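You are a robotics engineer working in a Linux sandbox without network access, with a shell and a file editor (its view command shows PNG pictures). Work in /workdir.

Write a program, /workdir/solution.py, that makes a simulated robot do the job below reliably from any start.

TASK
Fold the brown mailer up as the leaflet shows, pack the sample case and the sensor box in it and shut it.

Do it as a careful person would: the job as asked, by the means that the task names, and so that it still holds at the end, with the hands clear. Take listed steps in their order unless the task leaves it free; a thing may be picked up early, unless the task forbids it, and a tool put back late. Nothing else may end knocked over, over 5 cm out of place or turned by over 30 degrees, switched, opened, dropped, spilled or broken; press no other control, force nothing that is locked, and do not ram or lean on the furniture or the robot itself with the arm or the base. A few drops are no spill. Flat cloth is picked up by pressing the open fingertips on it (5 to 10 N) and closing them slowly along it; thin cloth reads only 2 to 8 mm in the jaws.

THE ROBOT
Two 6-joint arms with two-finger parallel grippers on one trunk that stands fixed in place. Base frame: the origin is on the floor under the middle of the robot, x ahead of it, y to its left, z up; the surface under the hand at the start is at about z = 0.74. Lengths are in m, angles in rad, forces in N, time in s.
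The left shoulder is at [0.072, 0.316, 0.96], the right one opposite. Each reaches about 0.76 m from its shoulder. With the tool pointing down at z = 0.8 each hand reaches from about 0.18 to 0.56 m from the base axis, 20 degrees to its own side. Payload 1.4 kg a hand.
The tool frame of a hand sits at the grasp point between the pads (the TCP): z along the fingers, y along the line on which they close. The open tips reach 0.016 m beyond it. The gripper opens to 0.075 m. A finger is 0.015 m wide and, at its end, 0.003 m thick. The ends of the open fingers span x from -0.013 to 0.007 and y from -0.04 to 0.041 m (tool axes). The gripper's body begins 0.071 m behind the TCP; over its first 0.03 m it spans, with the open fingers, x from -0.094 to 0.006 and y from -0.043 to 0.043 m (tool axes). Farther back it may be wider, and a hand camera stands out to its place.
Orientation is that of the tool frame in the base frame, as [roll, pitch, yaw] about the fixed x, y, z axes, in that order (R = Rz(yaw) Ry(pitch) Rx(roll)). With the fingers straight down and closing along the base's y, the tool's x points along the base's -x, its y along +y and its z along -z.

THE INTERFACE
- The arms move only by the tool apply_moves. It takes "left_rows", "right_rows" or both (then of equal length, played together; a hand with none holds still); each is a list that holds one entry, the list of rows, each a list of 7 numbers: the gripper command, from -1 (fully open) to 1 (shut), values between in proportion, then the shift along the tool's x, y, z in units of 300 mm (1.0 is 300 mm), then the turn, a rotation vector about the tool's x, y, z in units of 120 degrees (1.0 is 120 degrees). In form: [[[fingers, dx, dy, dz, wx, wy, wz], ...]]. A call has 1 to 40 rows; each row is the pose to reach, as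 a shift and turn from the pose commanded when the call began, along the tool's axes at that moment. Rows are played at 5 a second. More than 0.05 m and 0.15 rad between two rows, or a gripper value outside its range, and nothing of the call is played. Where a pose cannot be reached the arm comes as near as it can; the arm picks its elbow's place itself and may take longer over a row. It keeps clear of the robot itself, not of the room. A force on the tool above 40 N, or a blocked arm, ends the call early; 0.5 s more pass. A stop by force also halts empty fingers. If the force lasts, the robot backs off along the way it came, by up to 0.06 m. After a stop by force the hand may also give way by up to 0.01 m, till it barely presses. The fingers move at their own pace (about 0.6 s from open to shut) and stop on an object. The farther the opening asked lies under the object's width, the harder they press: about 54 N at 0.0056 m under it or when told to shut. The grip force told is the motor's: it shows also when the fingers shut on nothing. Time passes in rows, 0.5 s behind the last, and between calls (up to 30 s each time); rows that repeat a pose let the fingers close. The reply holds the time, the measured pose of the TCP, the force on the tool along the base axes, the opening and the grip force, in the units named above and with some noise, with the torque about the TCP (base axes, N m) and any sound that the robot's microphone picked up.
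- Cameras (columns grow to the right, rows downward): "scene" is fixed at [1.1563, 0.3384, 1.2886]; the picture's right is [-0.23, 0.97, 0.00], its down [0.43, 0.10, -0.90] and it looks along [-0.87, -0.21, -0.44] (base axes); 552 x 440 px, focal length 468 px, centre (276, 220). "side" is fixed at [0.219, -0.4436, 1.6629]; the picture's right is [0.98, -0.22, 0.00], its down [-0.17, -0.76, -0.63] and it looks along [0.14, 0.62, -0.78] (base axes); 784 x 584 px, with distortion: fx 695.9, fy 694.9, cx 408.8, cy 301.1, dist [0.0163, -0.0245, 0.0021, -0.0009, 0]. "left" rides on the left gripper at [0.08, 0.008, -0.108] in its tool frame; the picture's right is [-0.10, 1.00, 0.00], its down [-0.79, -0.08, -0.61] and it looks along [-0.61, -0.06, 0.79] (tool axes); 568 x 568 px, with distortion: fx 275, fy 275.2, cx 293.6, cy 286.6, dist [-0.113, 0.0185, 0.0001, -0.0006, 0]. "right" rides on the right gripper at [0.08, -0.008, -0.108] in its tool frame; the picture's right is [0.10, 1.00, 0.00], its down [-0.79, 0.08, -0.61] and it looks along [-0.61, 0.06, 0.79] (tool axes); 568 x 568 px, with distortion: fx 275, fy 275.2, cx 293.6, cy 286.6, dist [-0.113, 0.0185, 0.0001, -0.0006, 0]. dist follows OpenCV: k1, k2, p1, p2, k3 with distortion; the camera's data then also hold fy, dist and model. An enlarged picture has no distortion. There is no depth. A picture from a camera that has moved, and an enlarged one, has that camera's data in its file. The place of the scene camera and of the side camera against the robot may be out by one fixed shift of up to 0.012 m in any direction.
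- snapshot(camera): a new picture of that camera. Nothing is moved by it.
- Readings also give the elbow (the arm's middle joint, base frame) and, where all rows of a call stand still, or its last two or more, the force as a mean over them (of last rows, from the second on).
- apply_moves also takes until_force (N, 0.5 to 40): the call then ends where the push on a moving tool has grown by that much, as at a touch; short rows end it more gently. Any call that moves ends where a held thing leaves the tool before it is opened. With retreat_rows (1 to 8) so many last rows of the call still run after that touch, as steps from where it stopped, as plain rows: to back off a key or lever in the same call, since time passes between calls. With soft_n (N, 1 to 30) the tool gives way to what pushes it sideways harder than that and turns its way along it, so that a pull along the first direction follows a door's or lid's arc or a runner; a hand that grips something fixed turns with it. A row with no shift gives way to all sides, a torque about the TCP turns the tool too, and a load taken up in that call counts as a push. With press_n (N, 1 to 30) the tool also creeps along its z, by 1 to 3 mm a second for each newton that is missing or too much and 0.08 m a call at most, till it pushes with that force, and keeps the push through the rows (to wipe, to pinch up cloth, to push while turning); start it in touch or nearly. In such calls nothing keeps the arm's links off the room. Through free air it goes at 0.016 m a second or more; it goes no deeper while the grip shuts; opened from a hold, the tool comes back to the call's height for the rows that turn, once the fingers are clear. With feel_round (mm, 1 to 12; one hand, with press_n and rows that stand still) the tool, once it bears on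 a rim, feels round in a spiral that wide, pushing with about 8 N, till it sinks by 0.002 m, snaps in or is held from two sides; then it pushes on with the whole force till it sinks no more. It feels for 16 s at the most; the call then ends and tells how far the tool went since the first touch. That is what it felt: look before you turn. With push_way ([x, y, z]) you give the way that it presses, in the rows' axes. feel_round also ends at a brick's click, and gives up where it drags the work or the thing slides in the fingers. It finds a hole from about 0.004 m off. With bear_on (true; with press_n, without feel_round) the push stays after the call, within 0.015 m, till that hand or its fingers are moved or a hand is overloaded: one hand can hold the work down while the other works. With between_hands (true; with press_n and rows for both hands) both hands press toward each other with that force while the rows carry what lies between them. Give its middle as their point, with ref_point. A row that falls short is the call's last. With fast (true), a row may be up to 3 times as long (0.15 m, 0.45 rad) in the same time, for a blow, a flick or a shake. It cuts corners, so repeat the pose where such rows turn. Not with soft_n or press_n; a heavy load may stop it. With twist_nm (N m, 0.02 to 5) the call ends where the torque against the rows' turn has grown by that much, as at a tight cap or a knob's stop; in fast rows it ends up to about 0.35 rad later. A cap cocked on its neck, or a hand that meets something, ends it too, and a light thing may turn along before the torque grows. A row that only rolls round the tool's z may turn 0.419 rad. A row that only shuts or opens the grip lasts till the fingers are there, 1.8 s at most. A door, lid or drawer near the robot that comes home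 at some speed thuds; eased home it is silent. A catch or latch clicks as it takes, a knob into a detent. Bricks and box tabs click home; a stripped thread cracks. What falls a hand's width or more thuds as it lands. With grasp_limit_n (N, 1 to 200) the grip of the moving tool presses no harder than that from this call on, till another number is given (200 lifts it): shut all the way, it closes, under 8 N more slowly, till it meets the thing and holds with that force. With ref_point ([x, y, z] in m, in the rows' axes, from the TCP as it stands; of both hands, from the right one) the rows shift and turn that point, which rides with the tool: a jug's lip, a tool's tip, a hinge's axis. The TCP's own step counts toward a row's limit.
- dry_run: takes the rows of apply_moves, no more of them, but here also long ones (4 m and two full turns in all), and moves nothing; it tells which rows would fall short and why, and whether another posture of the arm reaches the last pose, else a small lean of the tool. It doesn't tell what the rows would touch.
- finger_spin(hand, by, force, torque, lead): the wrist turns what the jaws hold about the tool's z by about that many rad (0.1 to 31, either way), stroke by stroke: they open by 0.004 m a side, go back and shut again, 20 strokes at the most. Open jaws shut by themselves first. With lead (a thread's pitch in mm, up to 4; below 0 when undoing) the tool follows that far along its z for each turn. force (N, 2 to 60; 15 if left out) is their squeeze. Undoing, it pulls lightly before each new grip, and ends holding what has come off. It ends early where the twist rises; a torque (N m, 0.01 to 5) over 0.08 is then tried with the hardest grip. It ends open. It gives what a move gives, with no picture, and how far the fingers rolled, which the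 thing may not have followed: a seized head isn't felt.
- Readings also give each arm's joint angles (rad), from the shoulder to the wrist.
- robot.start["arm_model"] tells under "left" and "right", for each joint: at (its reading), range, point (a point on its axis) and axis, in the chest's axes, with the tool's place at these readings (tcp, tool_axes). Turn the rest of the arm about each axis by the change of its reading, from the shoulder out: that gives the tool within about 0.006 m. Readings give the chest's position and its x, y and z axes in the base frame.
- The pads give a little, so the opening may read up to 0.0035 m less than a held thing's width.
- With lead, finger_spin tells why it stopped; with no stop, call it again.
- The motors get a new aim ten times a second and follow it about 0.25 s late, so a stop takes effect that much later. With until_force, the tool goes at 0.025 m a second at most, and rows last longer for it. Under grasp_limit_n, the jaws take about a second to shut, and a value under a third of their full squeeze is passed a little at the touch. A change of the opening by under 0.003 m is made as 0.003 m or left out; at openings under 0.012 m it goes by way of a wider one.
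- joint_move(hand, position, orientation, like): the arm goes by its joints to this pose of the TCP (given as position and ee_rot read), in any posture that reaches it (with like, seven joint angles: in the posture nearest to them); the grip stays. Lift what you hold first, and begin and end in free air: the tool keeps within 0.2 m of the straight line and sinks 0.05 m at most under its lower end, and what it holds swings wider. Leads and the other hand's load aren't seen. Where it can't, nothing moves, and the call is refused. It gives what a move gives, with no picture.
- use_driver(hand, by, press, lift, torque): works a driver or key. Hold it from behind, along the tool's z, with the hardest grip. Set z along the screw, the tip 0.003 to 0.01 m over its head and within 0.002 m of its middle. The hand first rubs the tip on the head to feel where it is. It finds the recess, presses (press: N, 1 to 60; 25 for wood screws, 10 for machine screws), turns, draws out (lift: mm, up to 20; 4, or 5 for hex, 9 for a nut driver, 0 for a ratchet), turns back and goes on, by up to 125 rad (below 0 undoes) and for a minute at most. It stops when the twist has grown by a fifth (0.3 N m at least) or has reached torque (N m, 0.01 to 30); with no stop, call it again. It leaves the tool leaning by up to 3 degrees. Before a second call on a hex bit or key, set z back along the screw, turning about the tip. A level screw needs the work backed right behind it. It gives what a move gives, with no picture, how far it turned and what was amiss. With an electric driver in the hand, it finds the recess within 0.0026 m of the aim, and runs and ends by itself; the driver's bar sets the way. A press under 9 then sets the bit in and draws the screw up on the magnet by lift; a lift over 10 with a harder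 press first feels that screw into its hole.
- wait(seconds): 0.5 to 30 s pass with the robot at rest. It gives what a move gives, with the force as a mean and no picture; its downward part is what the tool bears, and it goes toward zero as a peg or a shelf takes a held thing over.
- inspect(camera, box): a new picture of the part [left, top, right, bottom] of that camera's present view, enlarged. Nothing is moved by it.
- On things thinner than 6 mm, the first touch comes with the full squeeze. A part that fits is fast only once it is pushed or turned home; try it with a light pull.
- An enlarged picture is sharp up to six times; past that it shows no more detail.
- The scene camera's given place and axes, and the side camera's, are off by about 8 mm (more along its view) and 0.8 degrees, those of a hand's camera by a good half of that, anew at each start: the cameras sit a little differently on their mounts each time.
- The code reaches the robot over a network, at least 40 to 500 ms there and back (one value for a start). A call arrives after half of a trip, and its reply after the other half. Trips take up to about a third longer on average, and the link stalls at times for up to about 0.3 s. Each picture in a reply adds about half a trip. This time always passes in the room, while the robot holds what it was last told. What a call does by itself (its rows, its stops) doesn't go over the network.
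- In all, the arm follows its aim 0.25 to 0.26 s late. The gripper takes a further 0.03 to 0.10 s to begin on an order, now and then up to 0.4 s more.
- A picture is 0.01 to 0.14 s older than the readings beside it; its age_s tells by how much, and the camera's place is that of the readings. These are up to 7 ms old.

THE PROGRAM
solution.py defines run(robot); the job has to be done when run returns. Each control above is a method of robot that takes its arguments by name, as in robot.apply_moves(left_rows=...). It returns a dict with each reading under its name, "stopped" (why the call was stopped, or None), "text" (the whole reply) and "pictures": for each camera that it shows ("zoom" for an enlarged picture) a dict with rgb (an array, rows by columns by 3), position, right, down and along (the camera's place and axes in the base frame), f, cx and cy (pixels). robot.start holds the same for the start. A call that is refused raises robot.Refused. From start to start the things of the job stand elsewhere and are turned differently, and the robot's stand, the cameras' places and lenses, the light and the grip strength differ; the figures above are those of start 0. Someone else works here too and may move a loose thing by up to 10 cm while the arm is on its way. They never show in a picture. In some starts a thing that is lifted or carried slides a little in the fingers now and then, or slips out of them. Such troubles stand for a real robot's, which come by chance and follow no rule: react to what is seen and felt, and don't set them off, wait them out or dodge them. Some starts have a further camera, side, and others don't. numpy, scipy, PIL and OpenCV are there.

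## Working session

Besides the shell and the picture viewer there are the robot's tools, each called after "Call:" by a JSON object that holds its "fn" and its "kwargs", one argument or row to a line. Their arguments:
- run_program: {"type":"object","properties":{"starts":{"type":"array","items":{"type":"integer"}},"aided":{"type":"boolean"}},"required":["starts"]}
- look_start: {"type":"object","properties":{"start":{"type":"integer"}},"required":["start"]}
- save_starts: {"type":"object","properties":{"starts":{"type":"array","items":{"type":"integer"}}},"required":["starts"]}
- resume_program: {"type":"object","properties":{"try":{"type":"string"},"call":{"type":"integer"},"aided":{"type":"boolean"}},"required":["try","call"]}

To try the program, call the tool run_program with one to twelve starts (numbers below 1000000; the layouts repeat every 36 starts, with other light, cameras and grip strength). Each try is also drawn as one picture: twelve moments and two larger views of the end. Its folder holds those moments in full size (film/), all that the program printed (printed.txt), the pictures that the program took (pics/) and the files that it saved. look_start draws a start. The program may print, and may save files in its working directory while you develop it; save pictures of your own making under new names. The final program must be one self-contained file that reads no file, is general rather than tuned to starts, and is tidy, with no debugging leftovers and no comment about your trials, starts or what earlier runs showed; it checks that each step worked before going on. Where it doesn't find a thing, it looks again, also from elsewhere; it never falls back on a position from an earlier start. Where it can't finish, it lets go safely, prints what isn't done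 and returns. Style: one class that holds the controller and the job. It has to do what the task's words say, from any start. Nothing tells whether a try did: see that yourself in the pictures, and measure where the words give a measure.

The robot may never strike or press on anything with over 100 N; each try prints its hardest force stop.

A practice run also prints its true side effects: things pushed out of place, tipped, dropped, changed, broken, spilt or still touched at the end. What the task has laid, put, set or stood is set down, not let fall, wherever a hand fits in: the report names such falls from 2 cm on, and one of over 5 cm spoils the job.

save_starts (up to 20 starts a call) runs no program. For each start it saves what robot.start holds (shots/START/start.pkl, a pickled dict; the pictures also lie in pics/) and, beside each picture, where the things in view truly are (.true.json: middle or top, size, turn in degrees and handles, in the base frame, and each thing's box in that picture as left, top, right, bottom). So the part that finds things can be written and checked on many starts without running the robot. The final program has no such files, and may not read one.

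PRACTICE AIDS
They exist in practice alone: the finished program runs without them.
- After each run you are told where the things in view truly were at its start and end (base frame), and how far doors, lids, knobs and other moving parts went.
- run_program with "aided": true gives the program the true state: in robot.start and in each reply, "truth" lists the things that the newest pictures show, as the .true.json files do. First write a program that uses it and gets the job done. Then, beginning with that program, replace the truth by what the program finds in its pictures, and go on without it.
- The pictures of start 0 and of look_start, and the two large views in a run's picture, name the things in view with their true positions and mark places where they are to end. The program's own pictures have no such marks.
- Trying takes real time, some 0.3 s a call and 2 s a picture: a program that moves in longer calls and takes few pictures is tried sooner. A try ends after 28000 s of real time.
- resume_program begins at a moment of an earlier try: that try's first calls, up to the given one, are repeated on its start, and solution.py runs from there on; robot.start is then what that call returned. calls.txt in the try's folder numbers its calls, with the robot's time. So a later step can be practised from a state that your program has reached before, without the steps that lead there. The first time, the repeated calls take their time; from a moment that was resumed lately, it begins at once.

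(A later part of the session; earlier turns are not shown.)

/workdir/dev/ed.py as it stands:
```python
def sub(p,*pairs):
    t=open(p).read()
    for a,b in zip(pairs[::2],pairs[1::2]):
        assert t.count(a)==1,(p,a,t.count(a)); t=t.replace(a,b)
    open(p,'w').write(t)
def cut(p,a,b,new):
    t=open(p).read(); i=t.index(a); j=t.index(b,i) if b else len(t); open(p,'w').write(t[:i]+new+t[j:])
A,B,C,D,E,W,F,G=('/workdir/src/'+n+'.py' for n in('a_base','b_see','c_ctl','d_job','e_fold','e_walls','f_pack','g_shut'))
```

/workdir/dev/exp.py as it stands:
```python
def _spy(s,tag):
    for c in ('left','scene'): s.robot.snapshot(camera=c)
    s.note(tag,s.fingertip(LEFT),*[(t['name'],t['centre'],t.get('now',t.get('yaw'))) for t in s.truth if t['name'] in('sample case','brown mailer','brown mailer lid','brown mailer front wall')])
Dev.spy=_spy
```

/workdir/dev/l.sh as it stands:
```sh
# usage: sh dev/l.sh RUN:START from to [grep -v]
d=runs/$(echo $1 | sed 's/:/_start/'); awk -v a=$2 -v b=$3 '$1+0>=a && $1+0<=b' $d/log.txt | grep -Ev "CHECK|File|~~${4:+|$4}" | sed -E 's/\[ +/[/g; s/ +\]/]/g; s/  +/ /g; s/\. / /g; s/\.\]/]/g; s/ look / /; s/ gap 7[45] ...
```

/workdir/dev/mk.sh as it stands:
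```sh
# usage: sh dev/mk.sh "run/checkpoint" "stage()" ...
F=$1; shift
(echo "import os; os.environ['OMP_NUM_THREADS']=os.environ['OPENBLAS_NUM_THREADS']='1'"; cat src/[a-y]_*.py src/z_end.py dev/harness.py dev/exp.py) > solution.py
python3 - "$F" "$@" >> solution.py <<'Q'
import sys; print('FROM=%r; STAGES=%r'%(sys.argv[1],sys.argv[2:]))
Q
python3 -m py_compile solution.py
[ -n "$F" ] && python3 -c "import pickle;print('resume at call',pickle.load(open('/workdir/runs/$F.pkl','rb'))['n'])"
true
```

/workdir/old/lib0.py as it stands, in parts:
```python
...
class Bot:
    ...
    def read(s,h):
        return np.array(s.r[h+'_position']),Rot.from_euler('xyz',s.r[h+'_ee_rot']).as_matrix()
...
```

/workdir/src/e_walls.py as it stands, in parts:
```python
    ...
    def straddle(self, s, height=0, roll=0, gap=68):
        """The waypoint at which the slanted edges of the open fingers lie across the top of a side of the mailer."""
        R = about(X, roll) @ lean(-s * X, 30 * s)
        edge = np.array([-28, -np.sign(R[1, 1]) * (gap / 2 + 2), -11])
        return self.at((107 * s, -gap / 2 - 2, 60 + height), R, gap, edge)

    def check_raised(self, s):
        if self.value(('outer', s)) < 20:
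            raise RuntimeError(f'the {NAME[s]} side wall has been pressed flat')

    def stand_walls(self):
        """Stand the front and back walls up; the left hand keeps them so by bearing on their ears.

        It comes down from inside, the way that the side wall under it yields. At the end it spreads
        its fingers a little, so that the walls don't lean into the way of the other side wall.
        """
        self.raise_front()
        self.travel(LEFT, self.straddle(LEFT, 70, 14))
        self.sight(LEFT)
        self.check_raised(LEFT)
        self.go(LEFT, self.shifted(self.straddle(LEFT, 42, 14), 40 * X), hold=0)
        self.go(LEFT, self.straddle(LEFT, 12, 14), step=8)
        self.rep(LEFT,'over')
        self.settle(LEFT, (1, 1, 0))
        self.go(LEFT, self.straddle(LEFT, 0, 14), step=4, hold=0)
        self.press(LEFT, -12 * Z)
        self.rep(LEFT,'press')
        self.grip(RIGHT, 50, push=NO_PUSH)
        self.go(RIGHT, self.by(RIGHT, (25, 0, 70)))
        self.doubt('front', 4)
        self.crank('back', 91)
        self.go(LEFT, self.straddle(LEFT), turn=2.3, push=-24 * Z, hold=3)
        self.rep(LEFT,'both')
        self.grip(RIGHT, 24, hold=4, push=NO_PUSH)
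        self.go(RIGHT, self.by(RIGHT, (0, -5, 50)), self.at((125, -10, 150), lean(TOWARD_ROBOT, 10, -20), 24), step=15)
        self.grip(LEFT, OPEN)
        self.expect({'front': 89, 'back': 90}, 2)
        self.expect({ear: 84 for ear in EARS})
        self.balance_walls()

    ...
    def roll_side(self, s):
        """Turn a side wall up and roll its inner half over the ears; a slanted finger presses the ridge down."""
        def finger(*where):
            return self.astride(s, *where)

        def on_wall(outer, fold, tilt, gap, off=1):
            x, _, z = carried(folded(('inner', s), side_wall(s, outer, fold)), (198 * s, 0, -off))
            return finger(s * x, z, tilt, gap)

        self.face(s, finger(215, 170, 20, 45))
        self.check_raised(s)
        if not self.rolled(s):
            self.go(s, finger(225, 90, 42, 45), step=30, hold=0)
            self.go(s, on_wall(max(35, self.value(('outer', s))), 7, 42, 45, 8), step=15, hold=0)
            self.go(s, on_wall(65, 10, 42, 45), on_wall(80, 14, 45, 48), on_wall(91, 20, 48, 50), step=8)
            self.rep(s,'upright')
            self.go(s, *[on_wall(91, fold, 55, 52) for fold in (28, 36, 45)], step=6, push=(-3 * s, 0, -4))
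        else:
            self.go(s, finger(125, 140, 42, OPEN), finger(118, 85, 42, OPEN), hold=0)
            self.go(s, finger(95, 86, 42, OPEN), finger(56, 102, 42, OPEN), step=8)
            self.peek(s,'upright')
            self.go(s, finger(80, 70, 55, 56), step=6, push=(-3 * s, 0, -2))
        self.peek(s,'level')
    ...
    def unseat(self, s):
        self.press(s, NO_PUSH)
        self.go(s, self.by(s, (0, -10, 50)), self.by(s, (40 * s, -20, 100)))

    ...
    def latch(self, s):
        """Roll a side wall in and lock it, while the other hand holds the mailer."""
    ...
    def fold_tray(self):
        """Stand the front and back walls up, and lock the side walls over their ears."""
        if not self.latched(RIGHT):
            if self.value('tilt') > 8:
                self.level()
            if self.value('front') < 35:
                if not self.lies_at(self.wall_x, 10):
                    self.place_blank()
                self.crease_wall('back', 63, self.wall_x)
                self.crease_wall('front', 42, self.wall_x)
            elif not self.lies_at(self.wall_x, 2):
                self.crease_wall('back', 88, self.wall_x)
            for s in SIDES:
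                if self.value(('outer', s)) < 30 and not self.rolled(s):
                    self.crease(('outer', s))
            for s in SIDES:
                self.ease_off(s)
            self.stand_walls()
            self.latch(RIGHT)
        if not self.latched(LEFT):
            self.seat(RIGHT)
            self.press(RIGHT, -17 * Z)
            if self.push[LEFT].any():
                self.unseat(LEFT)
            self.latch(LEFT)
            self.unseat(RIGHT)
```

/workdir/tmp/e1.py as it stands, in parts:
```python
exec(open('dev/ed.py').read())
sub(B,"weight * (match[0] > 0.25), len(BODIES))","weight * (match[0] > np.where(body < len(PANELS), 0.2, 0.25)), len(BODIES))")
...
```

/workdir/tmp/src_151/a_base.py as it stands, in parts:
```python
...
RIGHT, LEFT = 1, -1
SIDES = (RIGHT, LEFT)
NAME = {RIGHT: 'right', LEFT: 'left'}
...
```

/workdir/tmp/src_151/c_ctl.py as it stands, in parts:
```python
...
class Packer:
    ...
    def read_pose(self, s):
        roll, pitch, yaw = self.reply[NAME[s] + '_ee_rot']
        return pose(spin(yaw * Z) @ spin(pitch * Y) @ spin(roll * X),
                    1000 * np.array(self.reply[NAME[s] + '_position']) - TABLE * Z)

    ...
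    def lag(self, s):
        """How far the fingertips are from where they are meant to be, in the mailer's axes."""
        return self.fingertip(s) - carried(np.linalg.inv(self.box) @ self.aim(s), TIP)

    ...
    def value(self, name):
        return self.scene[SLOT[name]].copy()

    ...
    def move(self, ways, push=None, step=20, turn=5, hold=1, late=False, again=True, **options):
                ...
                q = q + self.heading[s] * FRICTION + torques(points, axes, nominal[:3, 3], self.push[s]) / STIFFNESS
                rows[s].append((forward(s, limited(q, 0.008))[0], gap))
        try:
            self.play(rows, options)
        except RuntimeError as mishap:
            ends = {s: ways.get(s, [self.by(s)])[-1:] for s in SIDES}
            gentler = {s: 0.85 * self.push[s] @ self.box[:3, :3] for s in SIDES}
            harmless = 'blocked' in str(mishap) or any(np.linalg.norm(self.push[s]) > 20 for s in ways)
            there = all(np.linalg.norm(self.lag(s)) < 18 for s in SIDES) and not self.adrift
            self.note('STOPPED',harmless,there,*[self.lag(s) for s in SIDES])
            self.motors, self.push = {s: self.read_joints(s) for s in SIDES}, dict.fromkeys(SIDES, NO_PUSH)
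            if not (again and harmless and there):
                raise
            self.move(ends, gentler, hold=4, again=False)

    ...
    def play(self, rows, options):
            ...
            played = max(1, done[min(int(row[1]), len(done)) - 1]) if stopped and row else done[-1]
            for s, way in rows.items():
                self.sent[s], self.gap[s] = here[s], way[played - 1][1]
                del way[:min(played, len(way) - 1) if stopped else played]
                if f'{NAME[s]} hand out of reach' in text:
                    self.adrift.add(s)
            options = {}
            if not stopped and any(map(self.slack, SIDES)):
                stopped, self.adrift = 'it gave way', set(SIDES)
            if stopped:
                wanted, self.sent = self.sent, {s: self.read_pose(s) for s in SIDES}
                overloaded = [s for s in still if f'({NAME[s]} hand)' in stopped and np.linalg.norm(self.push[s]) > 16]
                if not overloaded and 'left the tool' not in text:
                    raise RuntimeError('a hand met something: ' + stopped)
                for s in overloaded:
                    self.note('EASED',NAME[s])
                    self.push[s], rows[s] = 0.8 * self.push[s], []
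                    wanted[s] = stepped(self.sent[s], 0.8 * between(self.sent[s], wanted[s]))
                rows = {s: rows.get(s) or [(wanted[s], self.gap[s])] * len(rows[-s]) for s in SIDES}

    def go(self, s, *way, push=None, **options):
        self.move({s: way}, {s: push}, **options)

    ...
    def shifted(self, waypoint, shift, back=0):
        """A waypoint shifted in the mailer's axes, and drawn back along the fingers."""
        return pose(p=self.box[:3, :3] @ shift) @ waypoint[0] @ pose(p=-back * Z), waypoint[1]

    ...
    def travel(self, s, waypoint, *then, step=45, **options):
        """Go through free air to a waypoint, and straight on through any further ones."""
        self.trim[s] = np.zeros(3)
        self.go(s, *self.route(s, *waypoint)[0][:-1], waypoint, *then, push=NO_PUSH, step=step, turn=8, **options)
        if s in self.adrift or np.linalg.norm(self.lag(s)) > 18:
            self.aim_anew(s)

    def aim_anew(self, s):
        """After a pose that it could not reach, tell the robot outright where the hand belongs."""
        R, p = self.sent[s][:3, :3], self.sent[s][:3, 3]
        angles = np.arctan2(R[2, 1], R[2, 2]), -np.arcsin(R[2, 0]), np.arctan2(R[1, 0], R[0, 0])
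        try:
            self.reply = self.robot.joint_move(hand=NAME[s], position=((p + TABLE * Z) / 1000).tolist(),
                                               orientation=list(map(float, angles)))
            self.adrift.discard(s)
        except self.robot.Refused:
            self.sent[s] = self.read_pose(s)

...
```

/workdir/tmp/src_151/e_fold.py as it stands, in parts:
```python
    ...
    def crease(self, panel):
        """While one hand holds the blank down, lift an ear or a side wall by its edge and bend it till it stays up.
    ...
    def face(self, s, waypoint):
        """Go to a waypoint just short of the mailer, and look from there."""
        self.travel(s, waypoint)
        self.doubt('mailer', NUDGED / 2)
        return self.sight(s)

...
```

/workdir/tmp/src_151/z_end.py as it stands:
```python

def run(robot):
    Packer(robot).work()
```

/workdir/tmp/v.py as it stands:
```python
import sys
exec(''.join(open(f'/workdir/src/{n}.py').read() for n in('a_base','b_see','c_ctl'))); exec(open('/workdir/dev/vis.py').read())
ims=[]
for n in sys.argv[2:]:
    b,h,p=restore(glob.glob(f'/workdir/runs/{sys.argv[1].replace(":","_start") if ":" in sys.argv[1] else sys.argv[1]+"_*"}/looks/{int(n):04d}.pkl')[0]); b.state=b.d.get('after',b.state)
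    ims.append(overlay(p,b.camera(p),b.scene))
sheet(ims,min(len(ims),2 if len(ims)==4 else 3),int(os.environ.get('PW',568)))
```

View /workdir/tmp/a.png

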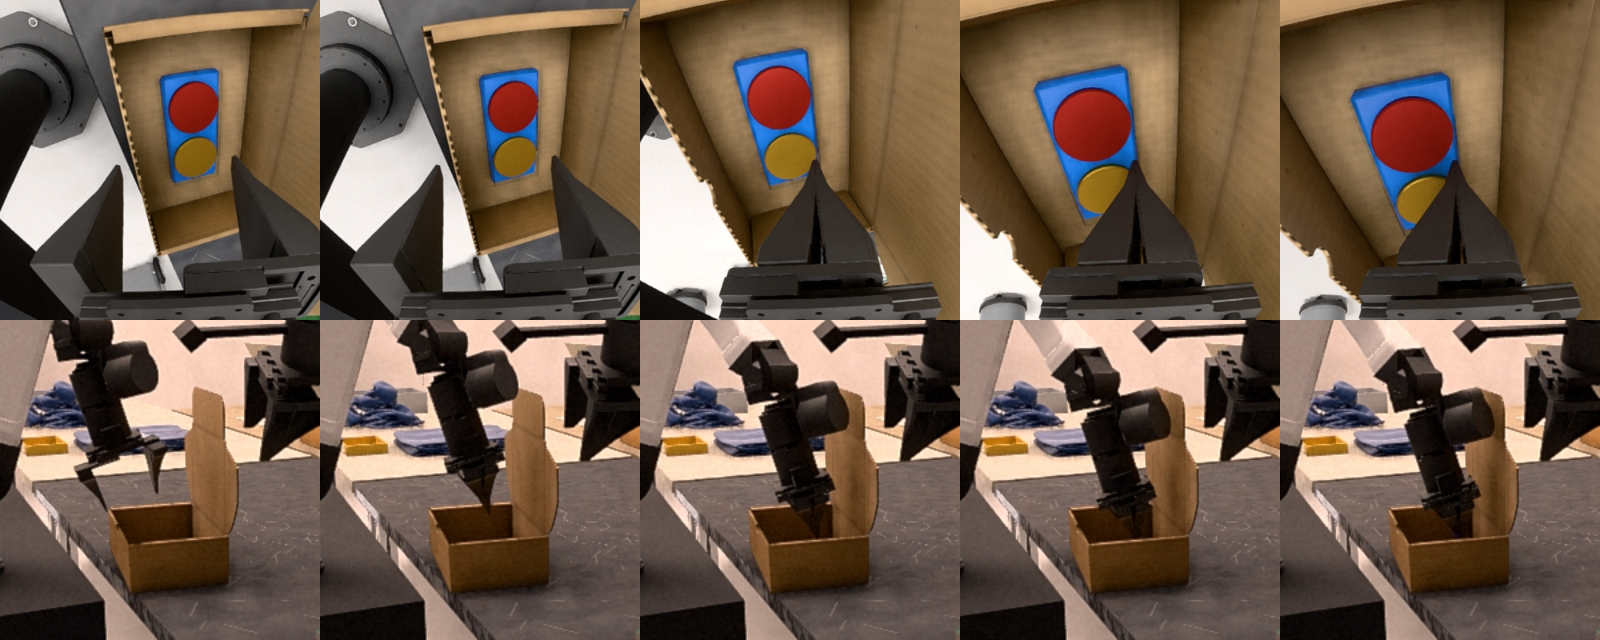

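```bash
cd /workdir && cp tmp/src_151/f_pack.py src/f_pack.py && : > dev/exp.py && python3 - <<'Q'
exec(open('dev/ed.py').read())
sub(C,"""            there = all(np.linalg.norm(self.lag(s)) < 18 for s in SIDES) and not self.adrift
""","""            there = all(np.linalg.norm(self.lag(s)) < 18 for s in SIDES) and 'gave way' not in str(mishap)
""",
"""                stopped, self.adrift = 'it gave way', set(SIDES)
            if stopped:
                wanted, self.sent = self.sent, {s: self.read_pose(s) for s in SIDES}
""","""                stopped = 'it gave way'
            if stopped:
                wanted, self.sent, self.adrift = self.sent, {s: self.read_pose(s) for s in SIDES}, set(SIDES)
""",
"np.linalg.norm(self.lag(s)) > 18:\n            self.aim_anew(s)","np.linalg.norm(self.lag(s)) > 12:\n            self.aim_anew(s)",
'"""After a pose that it could not reach, tell the robot outright where the hand belongs."""','"""After a stop or a pose that it could not reach, tell the robot outright where the hand belongs."""',
"""                                               orientation=list(map(float, angles)))
""","""                                               orientation=list(map(float, angles)),
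                                               like=list(map(float, self.reply[NAME[s] + '_joint angles'])))
""")
sub(W,"""        self.go(LEFT, self.shifted(self.straddle(LEFT, 42, 14), 40 * X), hold=0)
        self.go(LEFT, self.straddle(LEFT, 12, 14), step=8)
""","""        self.go(LEFT, self.shifted(self.straddle(LEFT, 42, 14), 40 * X), self.straddle(LEFT, 12, 14), step=8)
""",
"""            self.go(s, finger(225, 90, 42, 45), step=30, hold=0)
            self.go(s, on_wall(max(35, self.value(('outer', s))), 7, 42, 45, 8), step=15, hold=0)
""","""            outer = self.value(('outer', s))
            low = max(0, 35 - outer)
            self.go(s, finger(225 + 1.5 * low, 90 - 1.8 * low, 42, 45 - low), step=30, hold=0)
            self.go(s, on_wall(outer, 7, 42, 45 - low, 8), step=15, hold=0)
""",
"""                self.unseat(LEFT)
            self.latch(LEFT)
""","""                self.unseat(LEFT)
            elif self.value(('outer', LEFT)) < 25:
                self.crease(('outer', LEFT))
            self.latch(LEFT)
""")
Q
grep -n "aim_anew" -A14 src/c_ctl.py | sed -n 1,30p; grep -n "gave way\|give way" -r runs/*/log.txt | cut -c1-200 | head -5; ls runs/160_start125/*.pkl; sh dev/mk.sh "160_start125/mishap317" "let_go()" "find_mailer()" "attempt('fold',b.fold_tray,3)"
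```

```text
338:            self.aim_anew(s)
339-
340:    def aim_anew(self, s):
341-        """After a stop or a pose that it could not reach, tell the robot outright where the hand belongs."""
342-        R, p = self.sent[s][:3, :3], self.sent[s][:3, 3]
343-        angles = np.arctan2(R[2, 1], R[2, 2]), -np.arcsin(R[2, 0]), np.arctan2(R[1, 0], R[0, 0])
344-        try:
345-            self.reply = self.robot.joint_move(hand=NAME[s], position=((p + TABLE * Z) / 1000).tolist(),
346-                                               orientation=list(map(float, angles)),
347-                                               like=list(map(float, self.reply[NAME[s] + '_joint angles'])))
348-            self.adrift.discard(s)
349-        except self.robot.Refused:
350-            self.sent[s] = self.read_pose(s)
351-
352-    def approach(self, goals):
353-        """Take both hands through free air to their waypoints, one after the other."""
354-        def room(s):
runs/123_start65/log.txt:80:314 MISHAP a hand met something: it gave way ['f', 'fold_tray', 'f', 'latch', 'roll_side', 'face', 'travel', 'go', 'move', 'play', 'play']
runs/160_start125/clear_away45.pkl
runs/160_start125/crease111.pkl
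runs/160_start125/crease122.pkl
runs/160_start125/crease165.pkl
runs/160_start125/crease184.pkl
runs/160_start125/crease62.pkl
runs/160_start125/crease92.pkl
runs/160_start125/crease_blank124.pkl
runs/160_start125/latch249.pkl
runs/160_start125/mishap289.pkl
runs/160_start125/mishap317.pkl
runs/160_start125/mishap345.pkl
runs/160_start125/mishap373.pkl
runs/160_start125/mishap401.pkl
runs/160_start125/mishap429.pkl
runs/160_start125/stand_walls227.pkl
runs/160_start125/survey34.pkl
runs/160_start125/work.pkl
resume at call 317
```

Call:
{"fn": "resume_program", "kwargs": {
  "try": "160_start125",
  "call": 317,
  "aided": true
}}

```text
start 125: the program ran to its end; ended at 895 s after 109 calls; force stops 1, the hardest at 44 N; side effects: none; picture: runs/165_start125/film.png
truly, at the start (base frame, m): brown mailer middle [0.388, 0.045, 0.741], turned -79.0 degrees; sample case middle [0.531, 0.441, 0.749], turned 135.0 degrees; brown mailer inside top [0.392, 0.046, 0.743], turned -79.0 degrees; sensor box middle [0.612, -0.17, 0.75], turned -129.0 degrees; brown mailer left wall top middle [0.355, 0.219, 0.741], turned to 0.0 degrees (shut 90.0, open 0.0); brown mailer left inner wall middle [0.348, 0.253, 0.741], turned to 0.0 degrees (shut 90.0, open 0.0); brown mailer left outer wall middle [0.362, 0.183, 0.741], turned to 0.0 degrees (shut 90.0, open 0.0); brown mailer left front ear middle [0.267, 0.159, 0.741], turned to -0.0 degrees (shut 90.0, open 0.0); brown mailer left back ear middle [0.459, 0.196, 0.741], turned to 0.0 degrees (shut 90.0, open 0.0); brown mailer front wall middle [0.292, 0.026, 0.741], turned to 0.0 degrees (shut 90.0, open 0.0); brown mailer back wall middle [0.486, 0.064, 0.741], turned to -0.0 degrees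 (shut 90.0, open 0.0); brown mailer left lid wing middle [0.559, 0.202, 0.741], turned to 0.0 degrees (shut 90.0, open 0.0); brown mailer lid middle [0.581, 0.082, 0.741], turned to -0.0 degrees (shut 90.0, open 0.0); brown mailer right inner wall middle [0.429, -0.163, 0.741], turned to 0.0 degrees (shut 90.0, open 0.0); brown mailer right outer wall middle [0.415, -0.093, 0.741], turned to 0.0 degrees (shut 90.0, open 0.0); brown mailer right front ear middle [0.318, -0.106, 0.741], turned to -0.0 degrees (shut 90.0, open 0.0)
truly, at the end (base frame, m): brown mailer middle [0.348, 0.024, 0.855], turned -63.0 degrees; sample case middle [0.531, 0.441, 0.749], turned 135.0 degrees; brown mailer inside top [0.352, 0.022, 0.856], turned -63.0 degrees; sensor box middle [0.455, -0.385, 0.75], turned -121.0 degrees; brown mailer right wall top middle [0.353, -0.061, 0.765], turned to 93.9 degrees (shut 90.0, open 0.0); brown mailer right front ear middle [0.317, -0.028, 0.754], turned to 89.6 degrees (shut 90.0, open 0.0); brown mailer right inner wall middle [0.355, -0.029, 0.763], turned to 85.4 degrees (shut 90.0, open 0.0); brown mailer right outer wall middle [0.356, -0.031, 0.756], turned to 89.6 degrees (shut 90.0, open 0.0); brown mailer front wall middle [0.277, -0.002, 0.853], turned to 86.3 degrees (shut 90.0, open 0.0); brown mailer right back ear middle [0.394, -0.034, 0.764], turned to 89.5 degrees (shut 90.0, open 0.0); brown mailer right lid wing middle [0.424, -0.135, 0.773], turned to 0.3 degrees (shut 90.0, open 0.0); brown mailer lid middle [0.411, -0.108, 0.89], turned to -0.7 degrees (shut 90.0, open 0.0); brown mailer back wall middle [0.413, -0.013, 0.87], turned to 85.6 degrees (shut 90.0, open 0.0); brown mailer tuck flap middle [0.41, -0.2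, 0.91], turned to 0.1 degrees (shut 90.0, open 0.0); brown mailer left front ear middle [0.291, 0.02, 0.971], turned to 64.8 degrees (shut 90.0, open 0.0); brown mailer left back ear middle [0.374, 0.013, 0.982], turned to 62.3 degrees (shut 90.0, open 0.0)
truly, parts that move: brown mailer left wall top turns from 90 (shut) to 0 (open) degrees: 0 at the start, -14.9 to 18.1 on the way, 2.8 at the end; brown mailer left inner wall turns from 90 (shut) to 0 (open) degrees: 0 at the start, -50.5 to 78.1 on the way, 40.5 at the end; brown mailer left outer wall turns from 90 (shut) to 0 (open) degrees: 0 at the start, 0 to 110.6 on the way, 13 at the end; brown mailer left front ear turns from 90 (shut) to 0 (open) degrees: -0 at the start, -0 to 130.7 on the way, 64.8 at the end; brown mailer left back ear turns from 90 (shut) to 0 (open) degrees: 0 at the start, 0 to 122.6 on the way, 62.3 at the end; brown mailer front wall turns from 90 (shut) to 0 (open) degrees: 0 at the start, -0.1 to 92 on the way, 86.3 at the end; brown mailer back wall turns from 90 (shut) to 0 (open) degrees: -0 at the start, -0.1 to 92 on the way, 85.6 at the end; brown mailer left lid wing turns from 90 (shut) to 0 (open) degrees: 0 at the start, -17 to 0 on the way, -5.4 at the end
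Trying again to fold: the mailer is not where it was.
Trying again to fold: the mailer is not where it was.
^^^
  File "solution.py", line 908, in play
    raise RuntimeError('a hand met something: ' + stopped)
RuntimeError: a hand met something: stopped in row 3 (right hand): the force on the tool passed its limit at 44 N (the readings are from after the stop); the commanded pose is now the measured one
```

```bash
cd /workdir && cp tmp/final_151.py solution.py; W=170 sh dev/l.sh 165:125 317 385 | head -40
```

```text
317 == let_go()
321 == find_mailer()
339 r 0.88 d[-0.5 -0.2 -0] box[395.7 -25.4 -92.9] e[0.7 0.6 0.1] lid=-4!-0(-) lfe=65(0.7) lbe=59(0.9) li=3!40(0.8)
339 l 0.68 d[0.3 -0 -0] box[395.6 -25.2 -92.9] e[0.6 0.8 0.1] lid=-4!-0(-) lfe=68!65(0.9) lbe=63(0.8) li=4!40(0.2)
339 l 0.80 d[0.2 0.1 -0] box[395.5 -25.1 -92.9] e[0.5 0.9 0.1] lid=-3!-0(-) lfe=68!65(-) li=4!40(-)
339 == attempt('fold',b.fold_tray,3)
339 == fold_tray
343 seat r err [-4.3 -8.5 -4.2] gap 63.4 box[396 -26 -93] back:87 lid:-0 rw:-0 lfe:65
343 [6.4, 2.1, 25.3]
344 == crease ('outer', -1)
346 l 0.50 d[-4.1 -1.7 -0.2] box[395.3 -29.2 -93.4] e[-0.7 -3.2 -0.4] lfe=70!65(0.5) lbe=59(0.7) lo=14!10(0.8) li=4!40(0.1)
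347 set l err [-2.5 -4.8 -0.1] back:87 lid:-0 rw:-0 lo:10 li:38
348 swept l err [-21.9 43.7 20.1] box[398 -28 -94] back:86 lid:-13 rw:-0 lfe:65 lbe:63 lw:-17
350 l 0.49 d[-14.4 -6.3 -0] box[395.3 -43.4 -95.1] e[-2.7 -17.4 -1.1] back=89!86(0.0) lfe=76!65(0.5) lo=27(0.5) li=11!41(0.4) lw=-0!-6(0.1)
350 VIA left [10, 6, 3, 2, 6, 5, 0]
352 l 0.37 d[0 0 0] box[395.3 -43.4 -95.1] e[-1.7 -17.4 -1.1] lfe=76!65(-) lbe=58!63(-) lo=27!14(-) li=11!41(-)
352 MISHAP the mailer is not where it was ['f', 'fold_tray', 'f', 'crease', 'sight']
376 r 0.83 d[-0.8 0.9 -0.2] box[400.9 -35.8 -96.8] e[-0.1 0.2 0.2] back=89!86(-) lid=-7!-1(-) flap=3!-0(0.9) rw=-4!-0(0.8) lfe=4(0.8) lo=18(-) lr=1(-) li=10!41(0.7) lw=-7
376 l 0.75 d[0.2 1.9 -0] box[400.1 -35.5 -96.5] e[-0.9 0.5 0.5] rw=-3!-0(0.7) lfe=2!65(0.7) lbe=61(0.9) lo=30(0.5) li=13!41(0.8)
376 l 0.80 d[0.3 -0.1 0.1] box[400.2 -35.4 -96.5] e[-0.8 0.6 0.5] lid=-7!-1(-) lfe=2!65(-) lo=21(0.6) lr=4(-) li=15!41(-)
376 == fold_tray
380 seat r err [-2.2 -7.5 -4] gap 64.0 box[401 -36 -97] back:86 lid:-1 flap:-0 rw:-0 lfe:65
380 [4.6, 2.4, 27.2]
381 == crease ('outer', -1)
384 VIA right [9, 11, 12, 11, 4, 6, 0]
```

View /workdir/runs/165_start125/film.png

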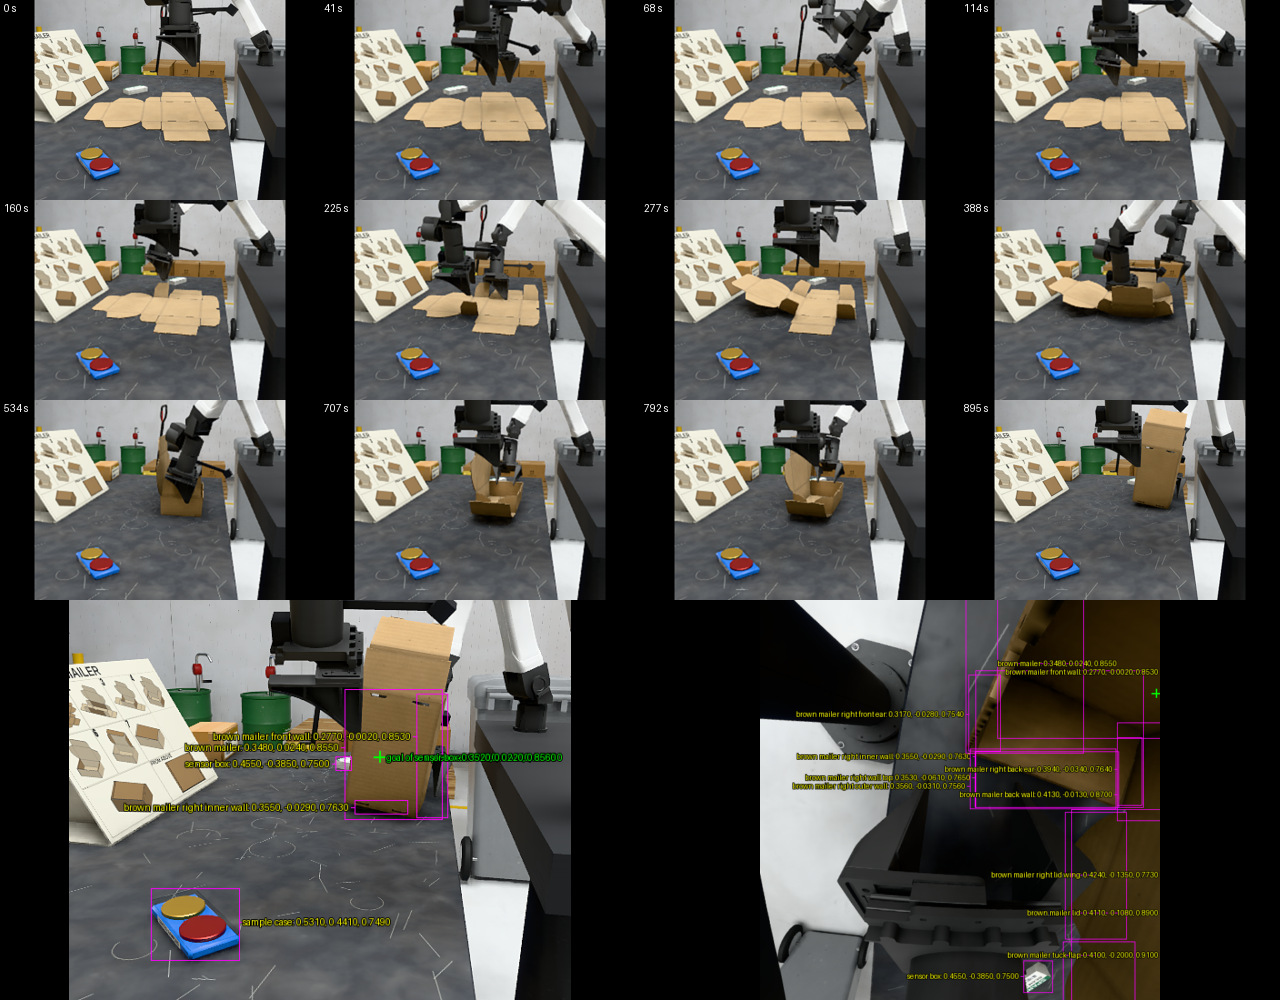

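```bash
cd /workdir && python3 - <<'Q'
exec(open('dev/ed.py').read())
sub(W,"""            elif self.value(('outer', LEFT)) < 25:
                self.crease(('outer', LEFT))
""","",
"""        self.face(s, finger(215, 170, 20, 45))
        self.check_raised(s)
""","""        self.face(s, finger(215, 170, 20, 45))
""",
"""            outer = self.value(('outer', s))
            low = max(0, 35 - outer)
            self.go(s, finger(225 + 1.5 * low, 90 - 1.8 * low, 42, 45 - low), step=30, hold=0)
            self.go(s, on_wall(outer, 7, 42, 45 - low, 8), step=15, hold=0)
""","""            outer = max(12, self.value(('outer', s)))
            low = max(0, 35 - outer)
            gap = 45 - 1.4 * low
            self.go(s, finger(225 + 1.5 * low, 90 - 2.1 * low, 42, gap), step=30, hold=0)
            self.go(s, on_wall(outer, 7, 42, gap, 8), on_wall(outer + low, 7, 42, gap, 8), step=15, hold=0)
""",
"""    def check_raised(self, s):
        if self.value(('outer', s)) < 20:
            raise RuntimeError(f'the {NAME[s]} side wall has been pressed flat')

""","",
"""        self.check_raised(LEFT)
""","""        if self.value(('outer', LEFT)) < 20:
            raise RuntimeError('the left side wall has been pressed flat')
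""")
Q
sh dev/mk.sh "165_start125/find_mailer" "attempt('fold',b.fold_tray,2)"
```

```text
resume at call 339
```

Call:
{"fn": "resume_program", "kwargs": {
  "try": "165_start125",
  "call": 339,
  "aided": true
}}

```text
start 125: the program ran to its end; ended at 750 s after 38 calls; force stops 0; side effects: none; picture: runs/166_start125/film.png
truly, at the start (base frame, m): brown mailer middle [0.388, 0.045, 0.741], turned -79.0 degrees; sample case middle [0.531, 0.441, 0.749], turned 135.0 degrees; brown mailer inside top [0.392, 0.046, 0.743], turned -79.0 degrees; sensor box middle [0.612, -0.17, 0.75], turned -129.0 degrees; brown mailer left wall top middle [0.355, 0.219, 0.741], turned to 0.0 degrees (shut 90.0, open 0.0); brown mailer left inner wall middle [0.348, 0.253, 0.741], turned to 0.0 degrees (shut 90.0, open 0.0); brown mailer left outer wall middle [0.362, 0.183, 0.741], turned to 0.0 degrees (shut 90.0, open 0.0); brown mailer left front ear middle [0.267, 0.159, 0.741], turned to -0.0 degrees (shut 90.0, open 0.0); brown mailer left back ear middle [0.459, 0.196, 0.741], turned to 0.0 degrees (shut 90.0, open 0.0); brown mailer front wall middle [0.292, 0.026, 0.741], turned to 0.0 degrees (shut 90.0, open 0.0); brown mailer back wall middle [0.486, 0.064, 0.741], turned to -0.0 degrees (shut 90.0, open 0.0); brown mailer left lid wing middle [0.559, 0.202, 0.741], turned to 0.0 degrees (shut 90.0, open 0.0); brown mailer lid middle [0.581, 0.082, 0.741], turned to -0.0 degrees (shut 90.0, open 0.0); brown mailer right inner wall middle [0.429, -0.163, 0.741], turned to 0.0 degrees (shut 90.0, open 0.0); brown mailer right outer wall middle [0.415, -0.093, 0.741], turned to 0.0 degrees (shut 90.0, open 0.0); brown mailer right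 front ear middle [0.318, -0.106, 0.741], turned to -0.0 degrees (shut 90.0, open 0.0)
truly, at the end (base frame, m): brown mailer middle [0.396, -0.032, 0.741], turned -94.0 degrees; sample case middle [0.531, 0.441, 0.749], turned 135.0 degrees; brown mailer inside top [0.4, -0.033, 0.743], turned -94.0 degrees; sensor box middle [0.455, -0.385, 0.75], turned -121.0 degrees; brown mailer right wall top middle [0.388, -0.137, 0.806], turned to 94.0 degrees (shut 90.0, open 0.0); brown mailer left lid wing middle [0.48, 0.083, 0.873], turned to 0.0 degrees (shut 90.0, open 0.0); brown mailer right lid wing middle [0.461, -0.159, 0.873], turned to -0.1 degrees (shut 90.0, open 0.0); brown mailer right front ear middle [0.351, -0.134, 0.773], turned to 89.6 degrees (shut 90.0, open 0.0); brown mailer right outer wall middle [0.387, -0.141, 0.774], turned to 89.6 degrees (shut 90.0, open 0.0); brown mailer right inner wall middle [0.388, -0.133, 0.774], turned to 85.4 degrees (shut 90.0, open 0.0); brown mailer left front ear middle [0.368, 0.08, 0.773], turned to 80.7 degrees (shut 90.0, open 0.0); brown mailer right back ear middle [0.426, -0.14, 0.774], turned to 89.6 degrees (shut 90.0, open 0.0); brown mailer left back ear middle [0.447, 0.083, 0.774], turned to 62.0 degrees (shut 90.0, open 0.0); brown mailer lid middle [0.47, -0.038, 0.871], turned to -0.2 degrees (shut 90.0, open 0.0); brown mailer tuck flap middle [0.476, -0.039, 0.965], turned to -0.0 degrees (shut 90.0, open 0.0); brown mailer left inner wall middle [0.407, 0.115, 0.745], turned to 154.4 degrees (shut 90.0, open 0.0)
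truly, parts that move: brown mailer left wall top turns from 90 (shut) to 0 (open) degrees: 0 at the start, 0 to 25.8 on the way, 25.8 at the end; brown mailer left inner wall turns from 90 (shut) to 0 (open) degrees: 0 at the start, 0 to 154.5 on the way, 154.4 at the end; brown mailer left outer wall turns from 90 (shut) to 0 (open) degrees: 0 at the start, 0 to 14.1 on the way, 1.1 at the end; brown mailer left front ear turns from 90 (shut) to 0 (open) degrees: -0 at the start, -0 to 88.5 on the way, 80.7 at the end; brown mailer left back ear turns from 90 (shut) to 0 (open) degrees: 0 at the start, 0 to 80.5 on the way, 62 at the end; brown mailer front wall turns from 90 (shut) to 0 (open) degrees: 0 at the start, 0 to 91.2 on the way, 89.8 at the end; brown mailer back wall turns from 90 (shut) to 0 (open) degrees: -0 at the start, -0 to 87.3 on the way, 86.6 at the end; brown mailer left lid wing turns from 90 (shut) to 0 (open) degrees: 0 at the start, 0 to 0 on the way, 0 at the end
```

```bash
cd /workdir && cp tmp/final_151.py solution.py; W=170 sh dev/l.sh 166:125 339 385 | head -40; python3 tmp/v.py 166:125 $(ls runs/166_start125/looks | sed 's/.pkl//; s/^0*//' | tr '\n' ' ')
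```

```text
339 == attempt('fold',b.fold_tray,2)
339 == fold_tray
343 seat r err [-4.2 -7.2 -3.5] gap 63.5 box[396 -26 -93] back:87 lid:-0 rw:-0 lfe:65
343 [5.7, 2.3, 26.1]
344 == latch -1
346 l 0.60 d[-2.8 -0.8 -0.2] box[396.7 -27.8 -92.8] e[1.7 -1.8 0.2] lid=-4!-0(-) lfe=71(0.6) lo=14(0.8) li=4!40(0.1)
349 upright l err [-20 1.5 -8] gap 48.7 box[394 -31 -93] rw:-0 lfe:65 lr:15 li:112
351 level l err [-3.3 -4.5 -11.5] gap 51.6 box[396 -36 -93] rw:-0 lfe:80 lbe:80 lo:5 lr:15 li:154
354 ridge l err [-2.8 -4.2 -7.4] gap 50.8 rw:-0 lo:-0 lr:26 li:154
355 > stopped in row 3 (left hand): the held thing left the tool; the commanded pose is now the measured one
357 past l err [1.4 -10.7 -11.3] gap 35.7 rw:-0 lo:1 lr:26 li:154
358 deep l err [-6 -12.1 -10.9] gap 38.8 rw:-0 lo:1 lr:26 li:154
360 grip 2.6 17.7
362 24 l err [1.2 -6.5 -15.7] gap 2.7 box[397 -34 -94] rw:-0 lfe:87 lo:1 lr:26 li:154
362 [-4.7, -6.2, 19.7] 17.8 10.3
364 34 l err [0.8 -5.3 -22.1] gap 2.7 rw:-0 lfe:87 lo:0 lr:26 li:154
364 [-5.3, -6.3, 22.0] 13.2 3.84
368 ANEW left [-0.9 -2.1 -2.9]
372 seat l err [-2.7 -4.6 -9.5] gap 63.4 rw:-0 lfe:81 lo:1 li:154
372 [4.9, -2.1, 24.6]
375 l 0.68 d[-1.9 -8.2 0.3] box[401.5 -30.8 -94.4] e[4.5 3.2 -0.4] lfe=90!81(-) lbe=90!62(-) lo=88(-) lr=90(0.3) li=90(-)
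```

View /workdir/tmp/a.png

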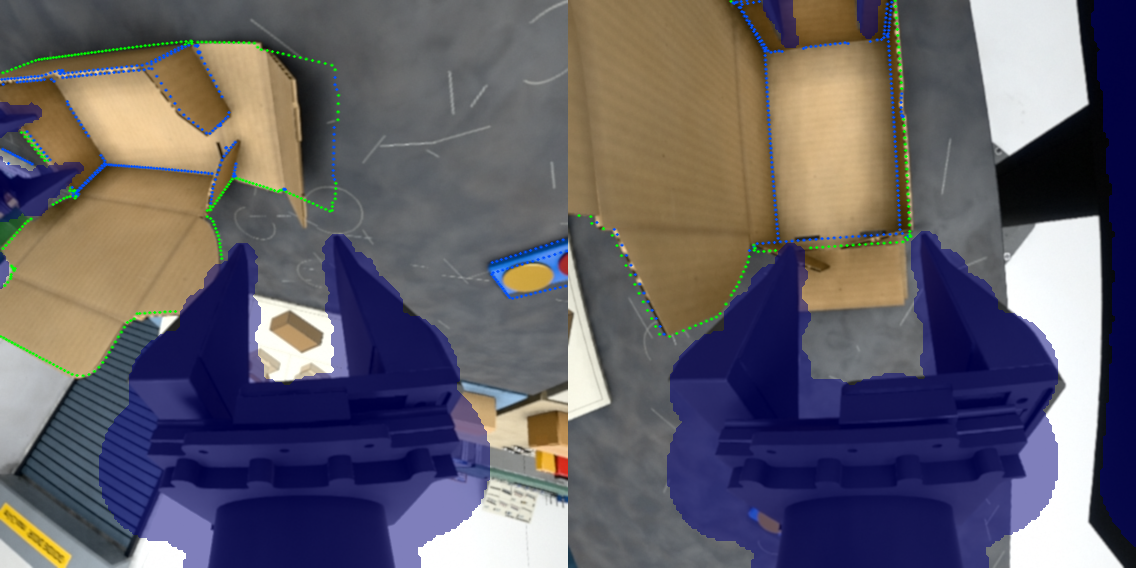

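```bash
cd /workdir && for f in runs/1[2-6][0-9]_*/log.txt; do awk -v f=$f '/ grip [0-9]/{g=$3} /heard: click/{c=1} / seat [lr] err/{ if(g!=""){print g, c+0, f; g=""; c=0}}' $f; done | sort -n > tmp/g.txt; wc -l tmp/g.txt; head -6 tmp/g.txt; echo; tail -16 tmp/g.txt; echo; awk '$2==0' tmp/g.txt | head -30
```

```text
231 tmp/g.txt
0.0 0 runs/142_start203/log.txt
0.0 0 runs/142_start203/log.txt
2.6 0 runs/166_start125/log.txt
7.2 0 runs/160_start218/log.txt
8.7 1 runs/127_start121/log.txt
8.7 1 runs/128_start122/log.txt

9.0 1 runs/150_start241/log.txt
9.0 1 runs/150_start243/log.txt
9.0 1 runs/150_start243/log.txt
9.0 1 runs/150_start248/log.txt
9.0 1 runs/150_start248/log.txt
9.0 1 runs/160_start125/log.txt
9.0 1 runs/160_start218/log.txt
9.0 1 runs/160_start218/log.txt
9.0 1 runs/160_start254/log.txt
9.0 1 runs/160_start254/log.txt
9.1 1 runs/127_start113/log.txt
9.1 1 runs/134_start148/log.txt
9.2 1 runs/120_start53/log.txt
9.2 1 runs/120_start53/log.txt
15.0 0 runs/160_start157/log.txt
37.2 0 runs/160_start125/log.txt

0.0 0 runs/142_start203/log.txt
0.0 0 runs/142_start203/log.txt
2.6 0 runs/166_start125/log.txt
7.2 0 runs/160_start218/log.txt
8.8 0 runs/121_start50/log.txt
8.9 0 runs/120_start40/log.txt
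15.0 0 runs/160_start157/log.txt
37.2 0 runs/160_start125/log.txt
```

```bash
cd /workdir && W=170 sh dev/l.sh 160:218 236 345 "TIGHT" | head -60
```

```text
236 r 0.86 d[-1.6 5.8 0.5] box[370.4 -10.3 -91.7] e[1.4 0.7 -0.7] front=88(1.0) back=89(1.0) rfe=86(0.7) rbe=81(0.9) lfe=89(-) lbe=96(-) lo=42!38(0.5) lr=10!2(-) li=17!10
236 WALLS 88.41 89.22 0
236 == latch 1
238 r 0.89 d[1.4 -0.3 0] box[370.7 -8.8 -91.8] e[1.7 2.2 -0.8] rbe=87(1.0) lo=44!37(0.9) lr=10!2(-) li=17!10(-)
241 upright r err [9.3 -3.9 -6.1] gap 50.9 rfe:90 rbe:90 ro:90 rr:19 ri:20 lo:37 lr:2
242 level r err [0.6 -5.5 -2.7] gap 51.2 rfe:90 ro:90 rr:74 ri:20 lo:37 lr:2
244 ridge r err [-0 -6.5 -4.3] gap 52.0 rfe:90 ro:90 rr:99 ri:22 lo:37 lr:2
245 past r err [-9.8 -1.9 -2.6] gap 36.2 rfe:90 ro:90 rr:99 ri:30 lo:37 lr:2
246 deep r err [-4.4 -3.5 -3.9] gap 39.4 rfe:90 ro:90 rr:99 ri:54 lo:37 lr:2
248 grip 8.6 39.2
250 > stopped in row 1 (left hand): the force on the tool passed its limit at 40 N (the readings are from after the stop); the commanded pose is now the measured one
250 EASED left
252 grip 9.0 20.1
253 > heard: click, click
253 24 r err [2.6 -2.1 -4.7] gap 9.1 rfe:90 ro:90 rr:82 ri:98 lfe:78 lbe:93 lo:36 lr:2 li:10
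253 [-4.5, 2.3, 23.4] 16.5 21.41
259 seat r err [-0.5 -6.9 -4] gap 63.8 rfe:90 ro:90 rr:91 ri:90 lfe:78 lbe:92 lo:34 lr:2
259 [-1.7, 1.2, 29.0]
262 r 0.70 d[-0.5 1 -0.5] box[369.7 -9.2 -91.7] e[-0.3 2.8 0.3] front=88!85(0.7) rfe=90(-) rbe=90(-) ro=90(-) rr=90(0.9) ri=90(1.0) lfe=89!78(0.4) lbe=96!92(0.5) lo=44!32
265 seat r err [0 -7.8 -3.9] gap 63.8 rr:94 ri:86 lfe:77 lbe:92 lo:31 lr:2
265 [-1.1, 0.4, 28.7]
268 == latch -1
270 l 0.55 d[-2.2 2 0.3] box[370.4 -11.4 -91.1] e[0.4 0.6 0.9] front=89!85(0.6) rr=94(0.5) ri=86(0.9) lr=10!2(-) li=17!10(0.1)
273 upright l err [-15.6 -11.3 -14.2] gap 50.6 lbe:90 lo:90 li:10
274 level l err [-11.5 -10.2 -2.8] gap 51.0 box[373 -22 -91] lfe:94 lo:91 lr:30 li:10
276 ridge l err [-7.9 -9.9 8.6] gap 52.2 lfe:95 lo:91 lr:34 li:10
277 past l err [-2.1 -4.7 17.6] gap 35.5 lfe:96 lbe:99 lo:91 lr:93 li:12
278 deep l err [-5.9 -5.6 34.6] gap 38.1 lfe:93 lo:91 lr:100
280 grip 7.2 20.4
281 > stopped in row 4 (left hand): the force on the tool passed its limit at 46 N (the readings are from after the stop); the commanded pose is now the measured one
281 STOP of 6 l last [35.2 33.8 123.4 18.4 107.5 32.9] read [37.9 20.8 116.5 24.5 99.4 34] off [61.3 74.7 70.6]
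281 STOPPED True False [6.5 4 4.6] [10.4 -2.1 43.6]
281 MISHAP a hand met something: stopped in row 4 (left hand): the force on the tool passed its limit at 46 N (the readings are from after the stop); the commanded pose i
305 r 0.84 d[0.4 1.3 -0] box[370.7 -28.9 -90] e[-2.3 1.1 -0] lbe=64(-) lo=48!54(0.6) lr=40!57(0.5) li=38!11(0.8)
305 l 0.87 d[-0.3 -1.9 0.2] box[372 -28.8 -90.2] e[-1 1.2 -0.2] lbe=64!86(-) lo=54(-) lr=27!57(1.0) li=51!11(1.0)
305 l 0.85 d[0 0.2 -0] box[372 -28.8 -90.2] e[-1 1.2 -0.2] lbe=64!86(-) lr=22!57(1.0) li=54!11(0.9)
305 == fold_tray
308 seat r err [-2.2 -8.4 -3.5] gap 63.7 box[375 -28 -90] lfe:85 lbe:86
308 [1.3, -0.7, 31.1]
309 == latch -1
311 l 0.69 d[-0 0.3 0.1] box[373.4 -28.6 -89.8] e[-1.6 -0.6 0.2] lbe=67(-) lr=14!57(0.9) li=60!11(0.4)
313 upright l err [-6.8 -3 -10.7] lbe:89 lo:81 lr:67 li:13
314 level l err [-1.5 -7.6 -8.8] gap 56.2 lbe:89 lo:86 lr:91 li:19
316 ridge l err [-0.7 -7.4 -5.2] gap 52.0 lbe:89 lo:86 lr:85 li:40
317 > stopped in row 5 (left hand): the held thing left the tool; the commanded pose is now the measured one
318 past l err [8.6 -4.3 -5.3] gap 36.2 lbe:90 lo:88 lr:98 li:37
319 deep l err [4.2 -4.3 -5.3] gap 39.2 lbe:90 lo:89 lr:98 li:55
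321 grip 9.0 19.0
322 > heard: click, click
322 24 l err [-3.4 -5.8 -8.2] gap 9.1 lbe:90 lo:90 lr:82 li:98
322 [-5.3, -4.4, 24.3] 17.1 17.74
328 seat l err [-1 -3.9 -2.8] gap 63.8 lbe:90 lo:90 lr:94 li:86
328 [-1.7, -0.5, 29.8]
331 l 0.82 d[0.2 -0.5 0.2] box[373.7 -28.5 -89.8] e[-2.3 -0.5 0.2] lbe=90(-) lo=91(-) lr=90!93(0.7) li=90(-)
333 == pack
336 l 0.00 d[-0.1 0.2 0.7] box[373.7 -28.5 -89.8] e[-2.3 -0.5 0.2] lr=94(-) li=86(-) sampl[455.1 388.7 30](0.9)e[1.1 -0.3 0]
338 grasp l err [-3.1 -4.7 -2.7] gap 55.8
345 down l err [-0.3 1.3 -3.6] gap 55.8
```

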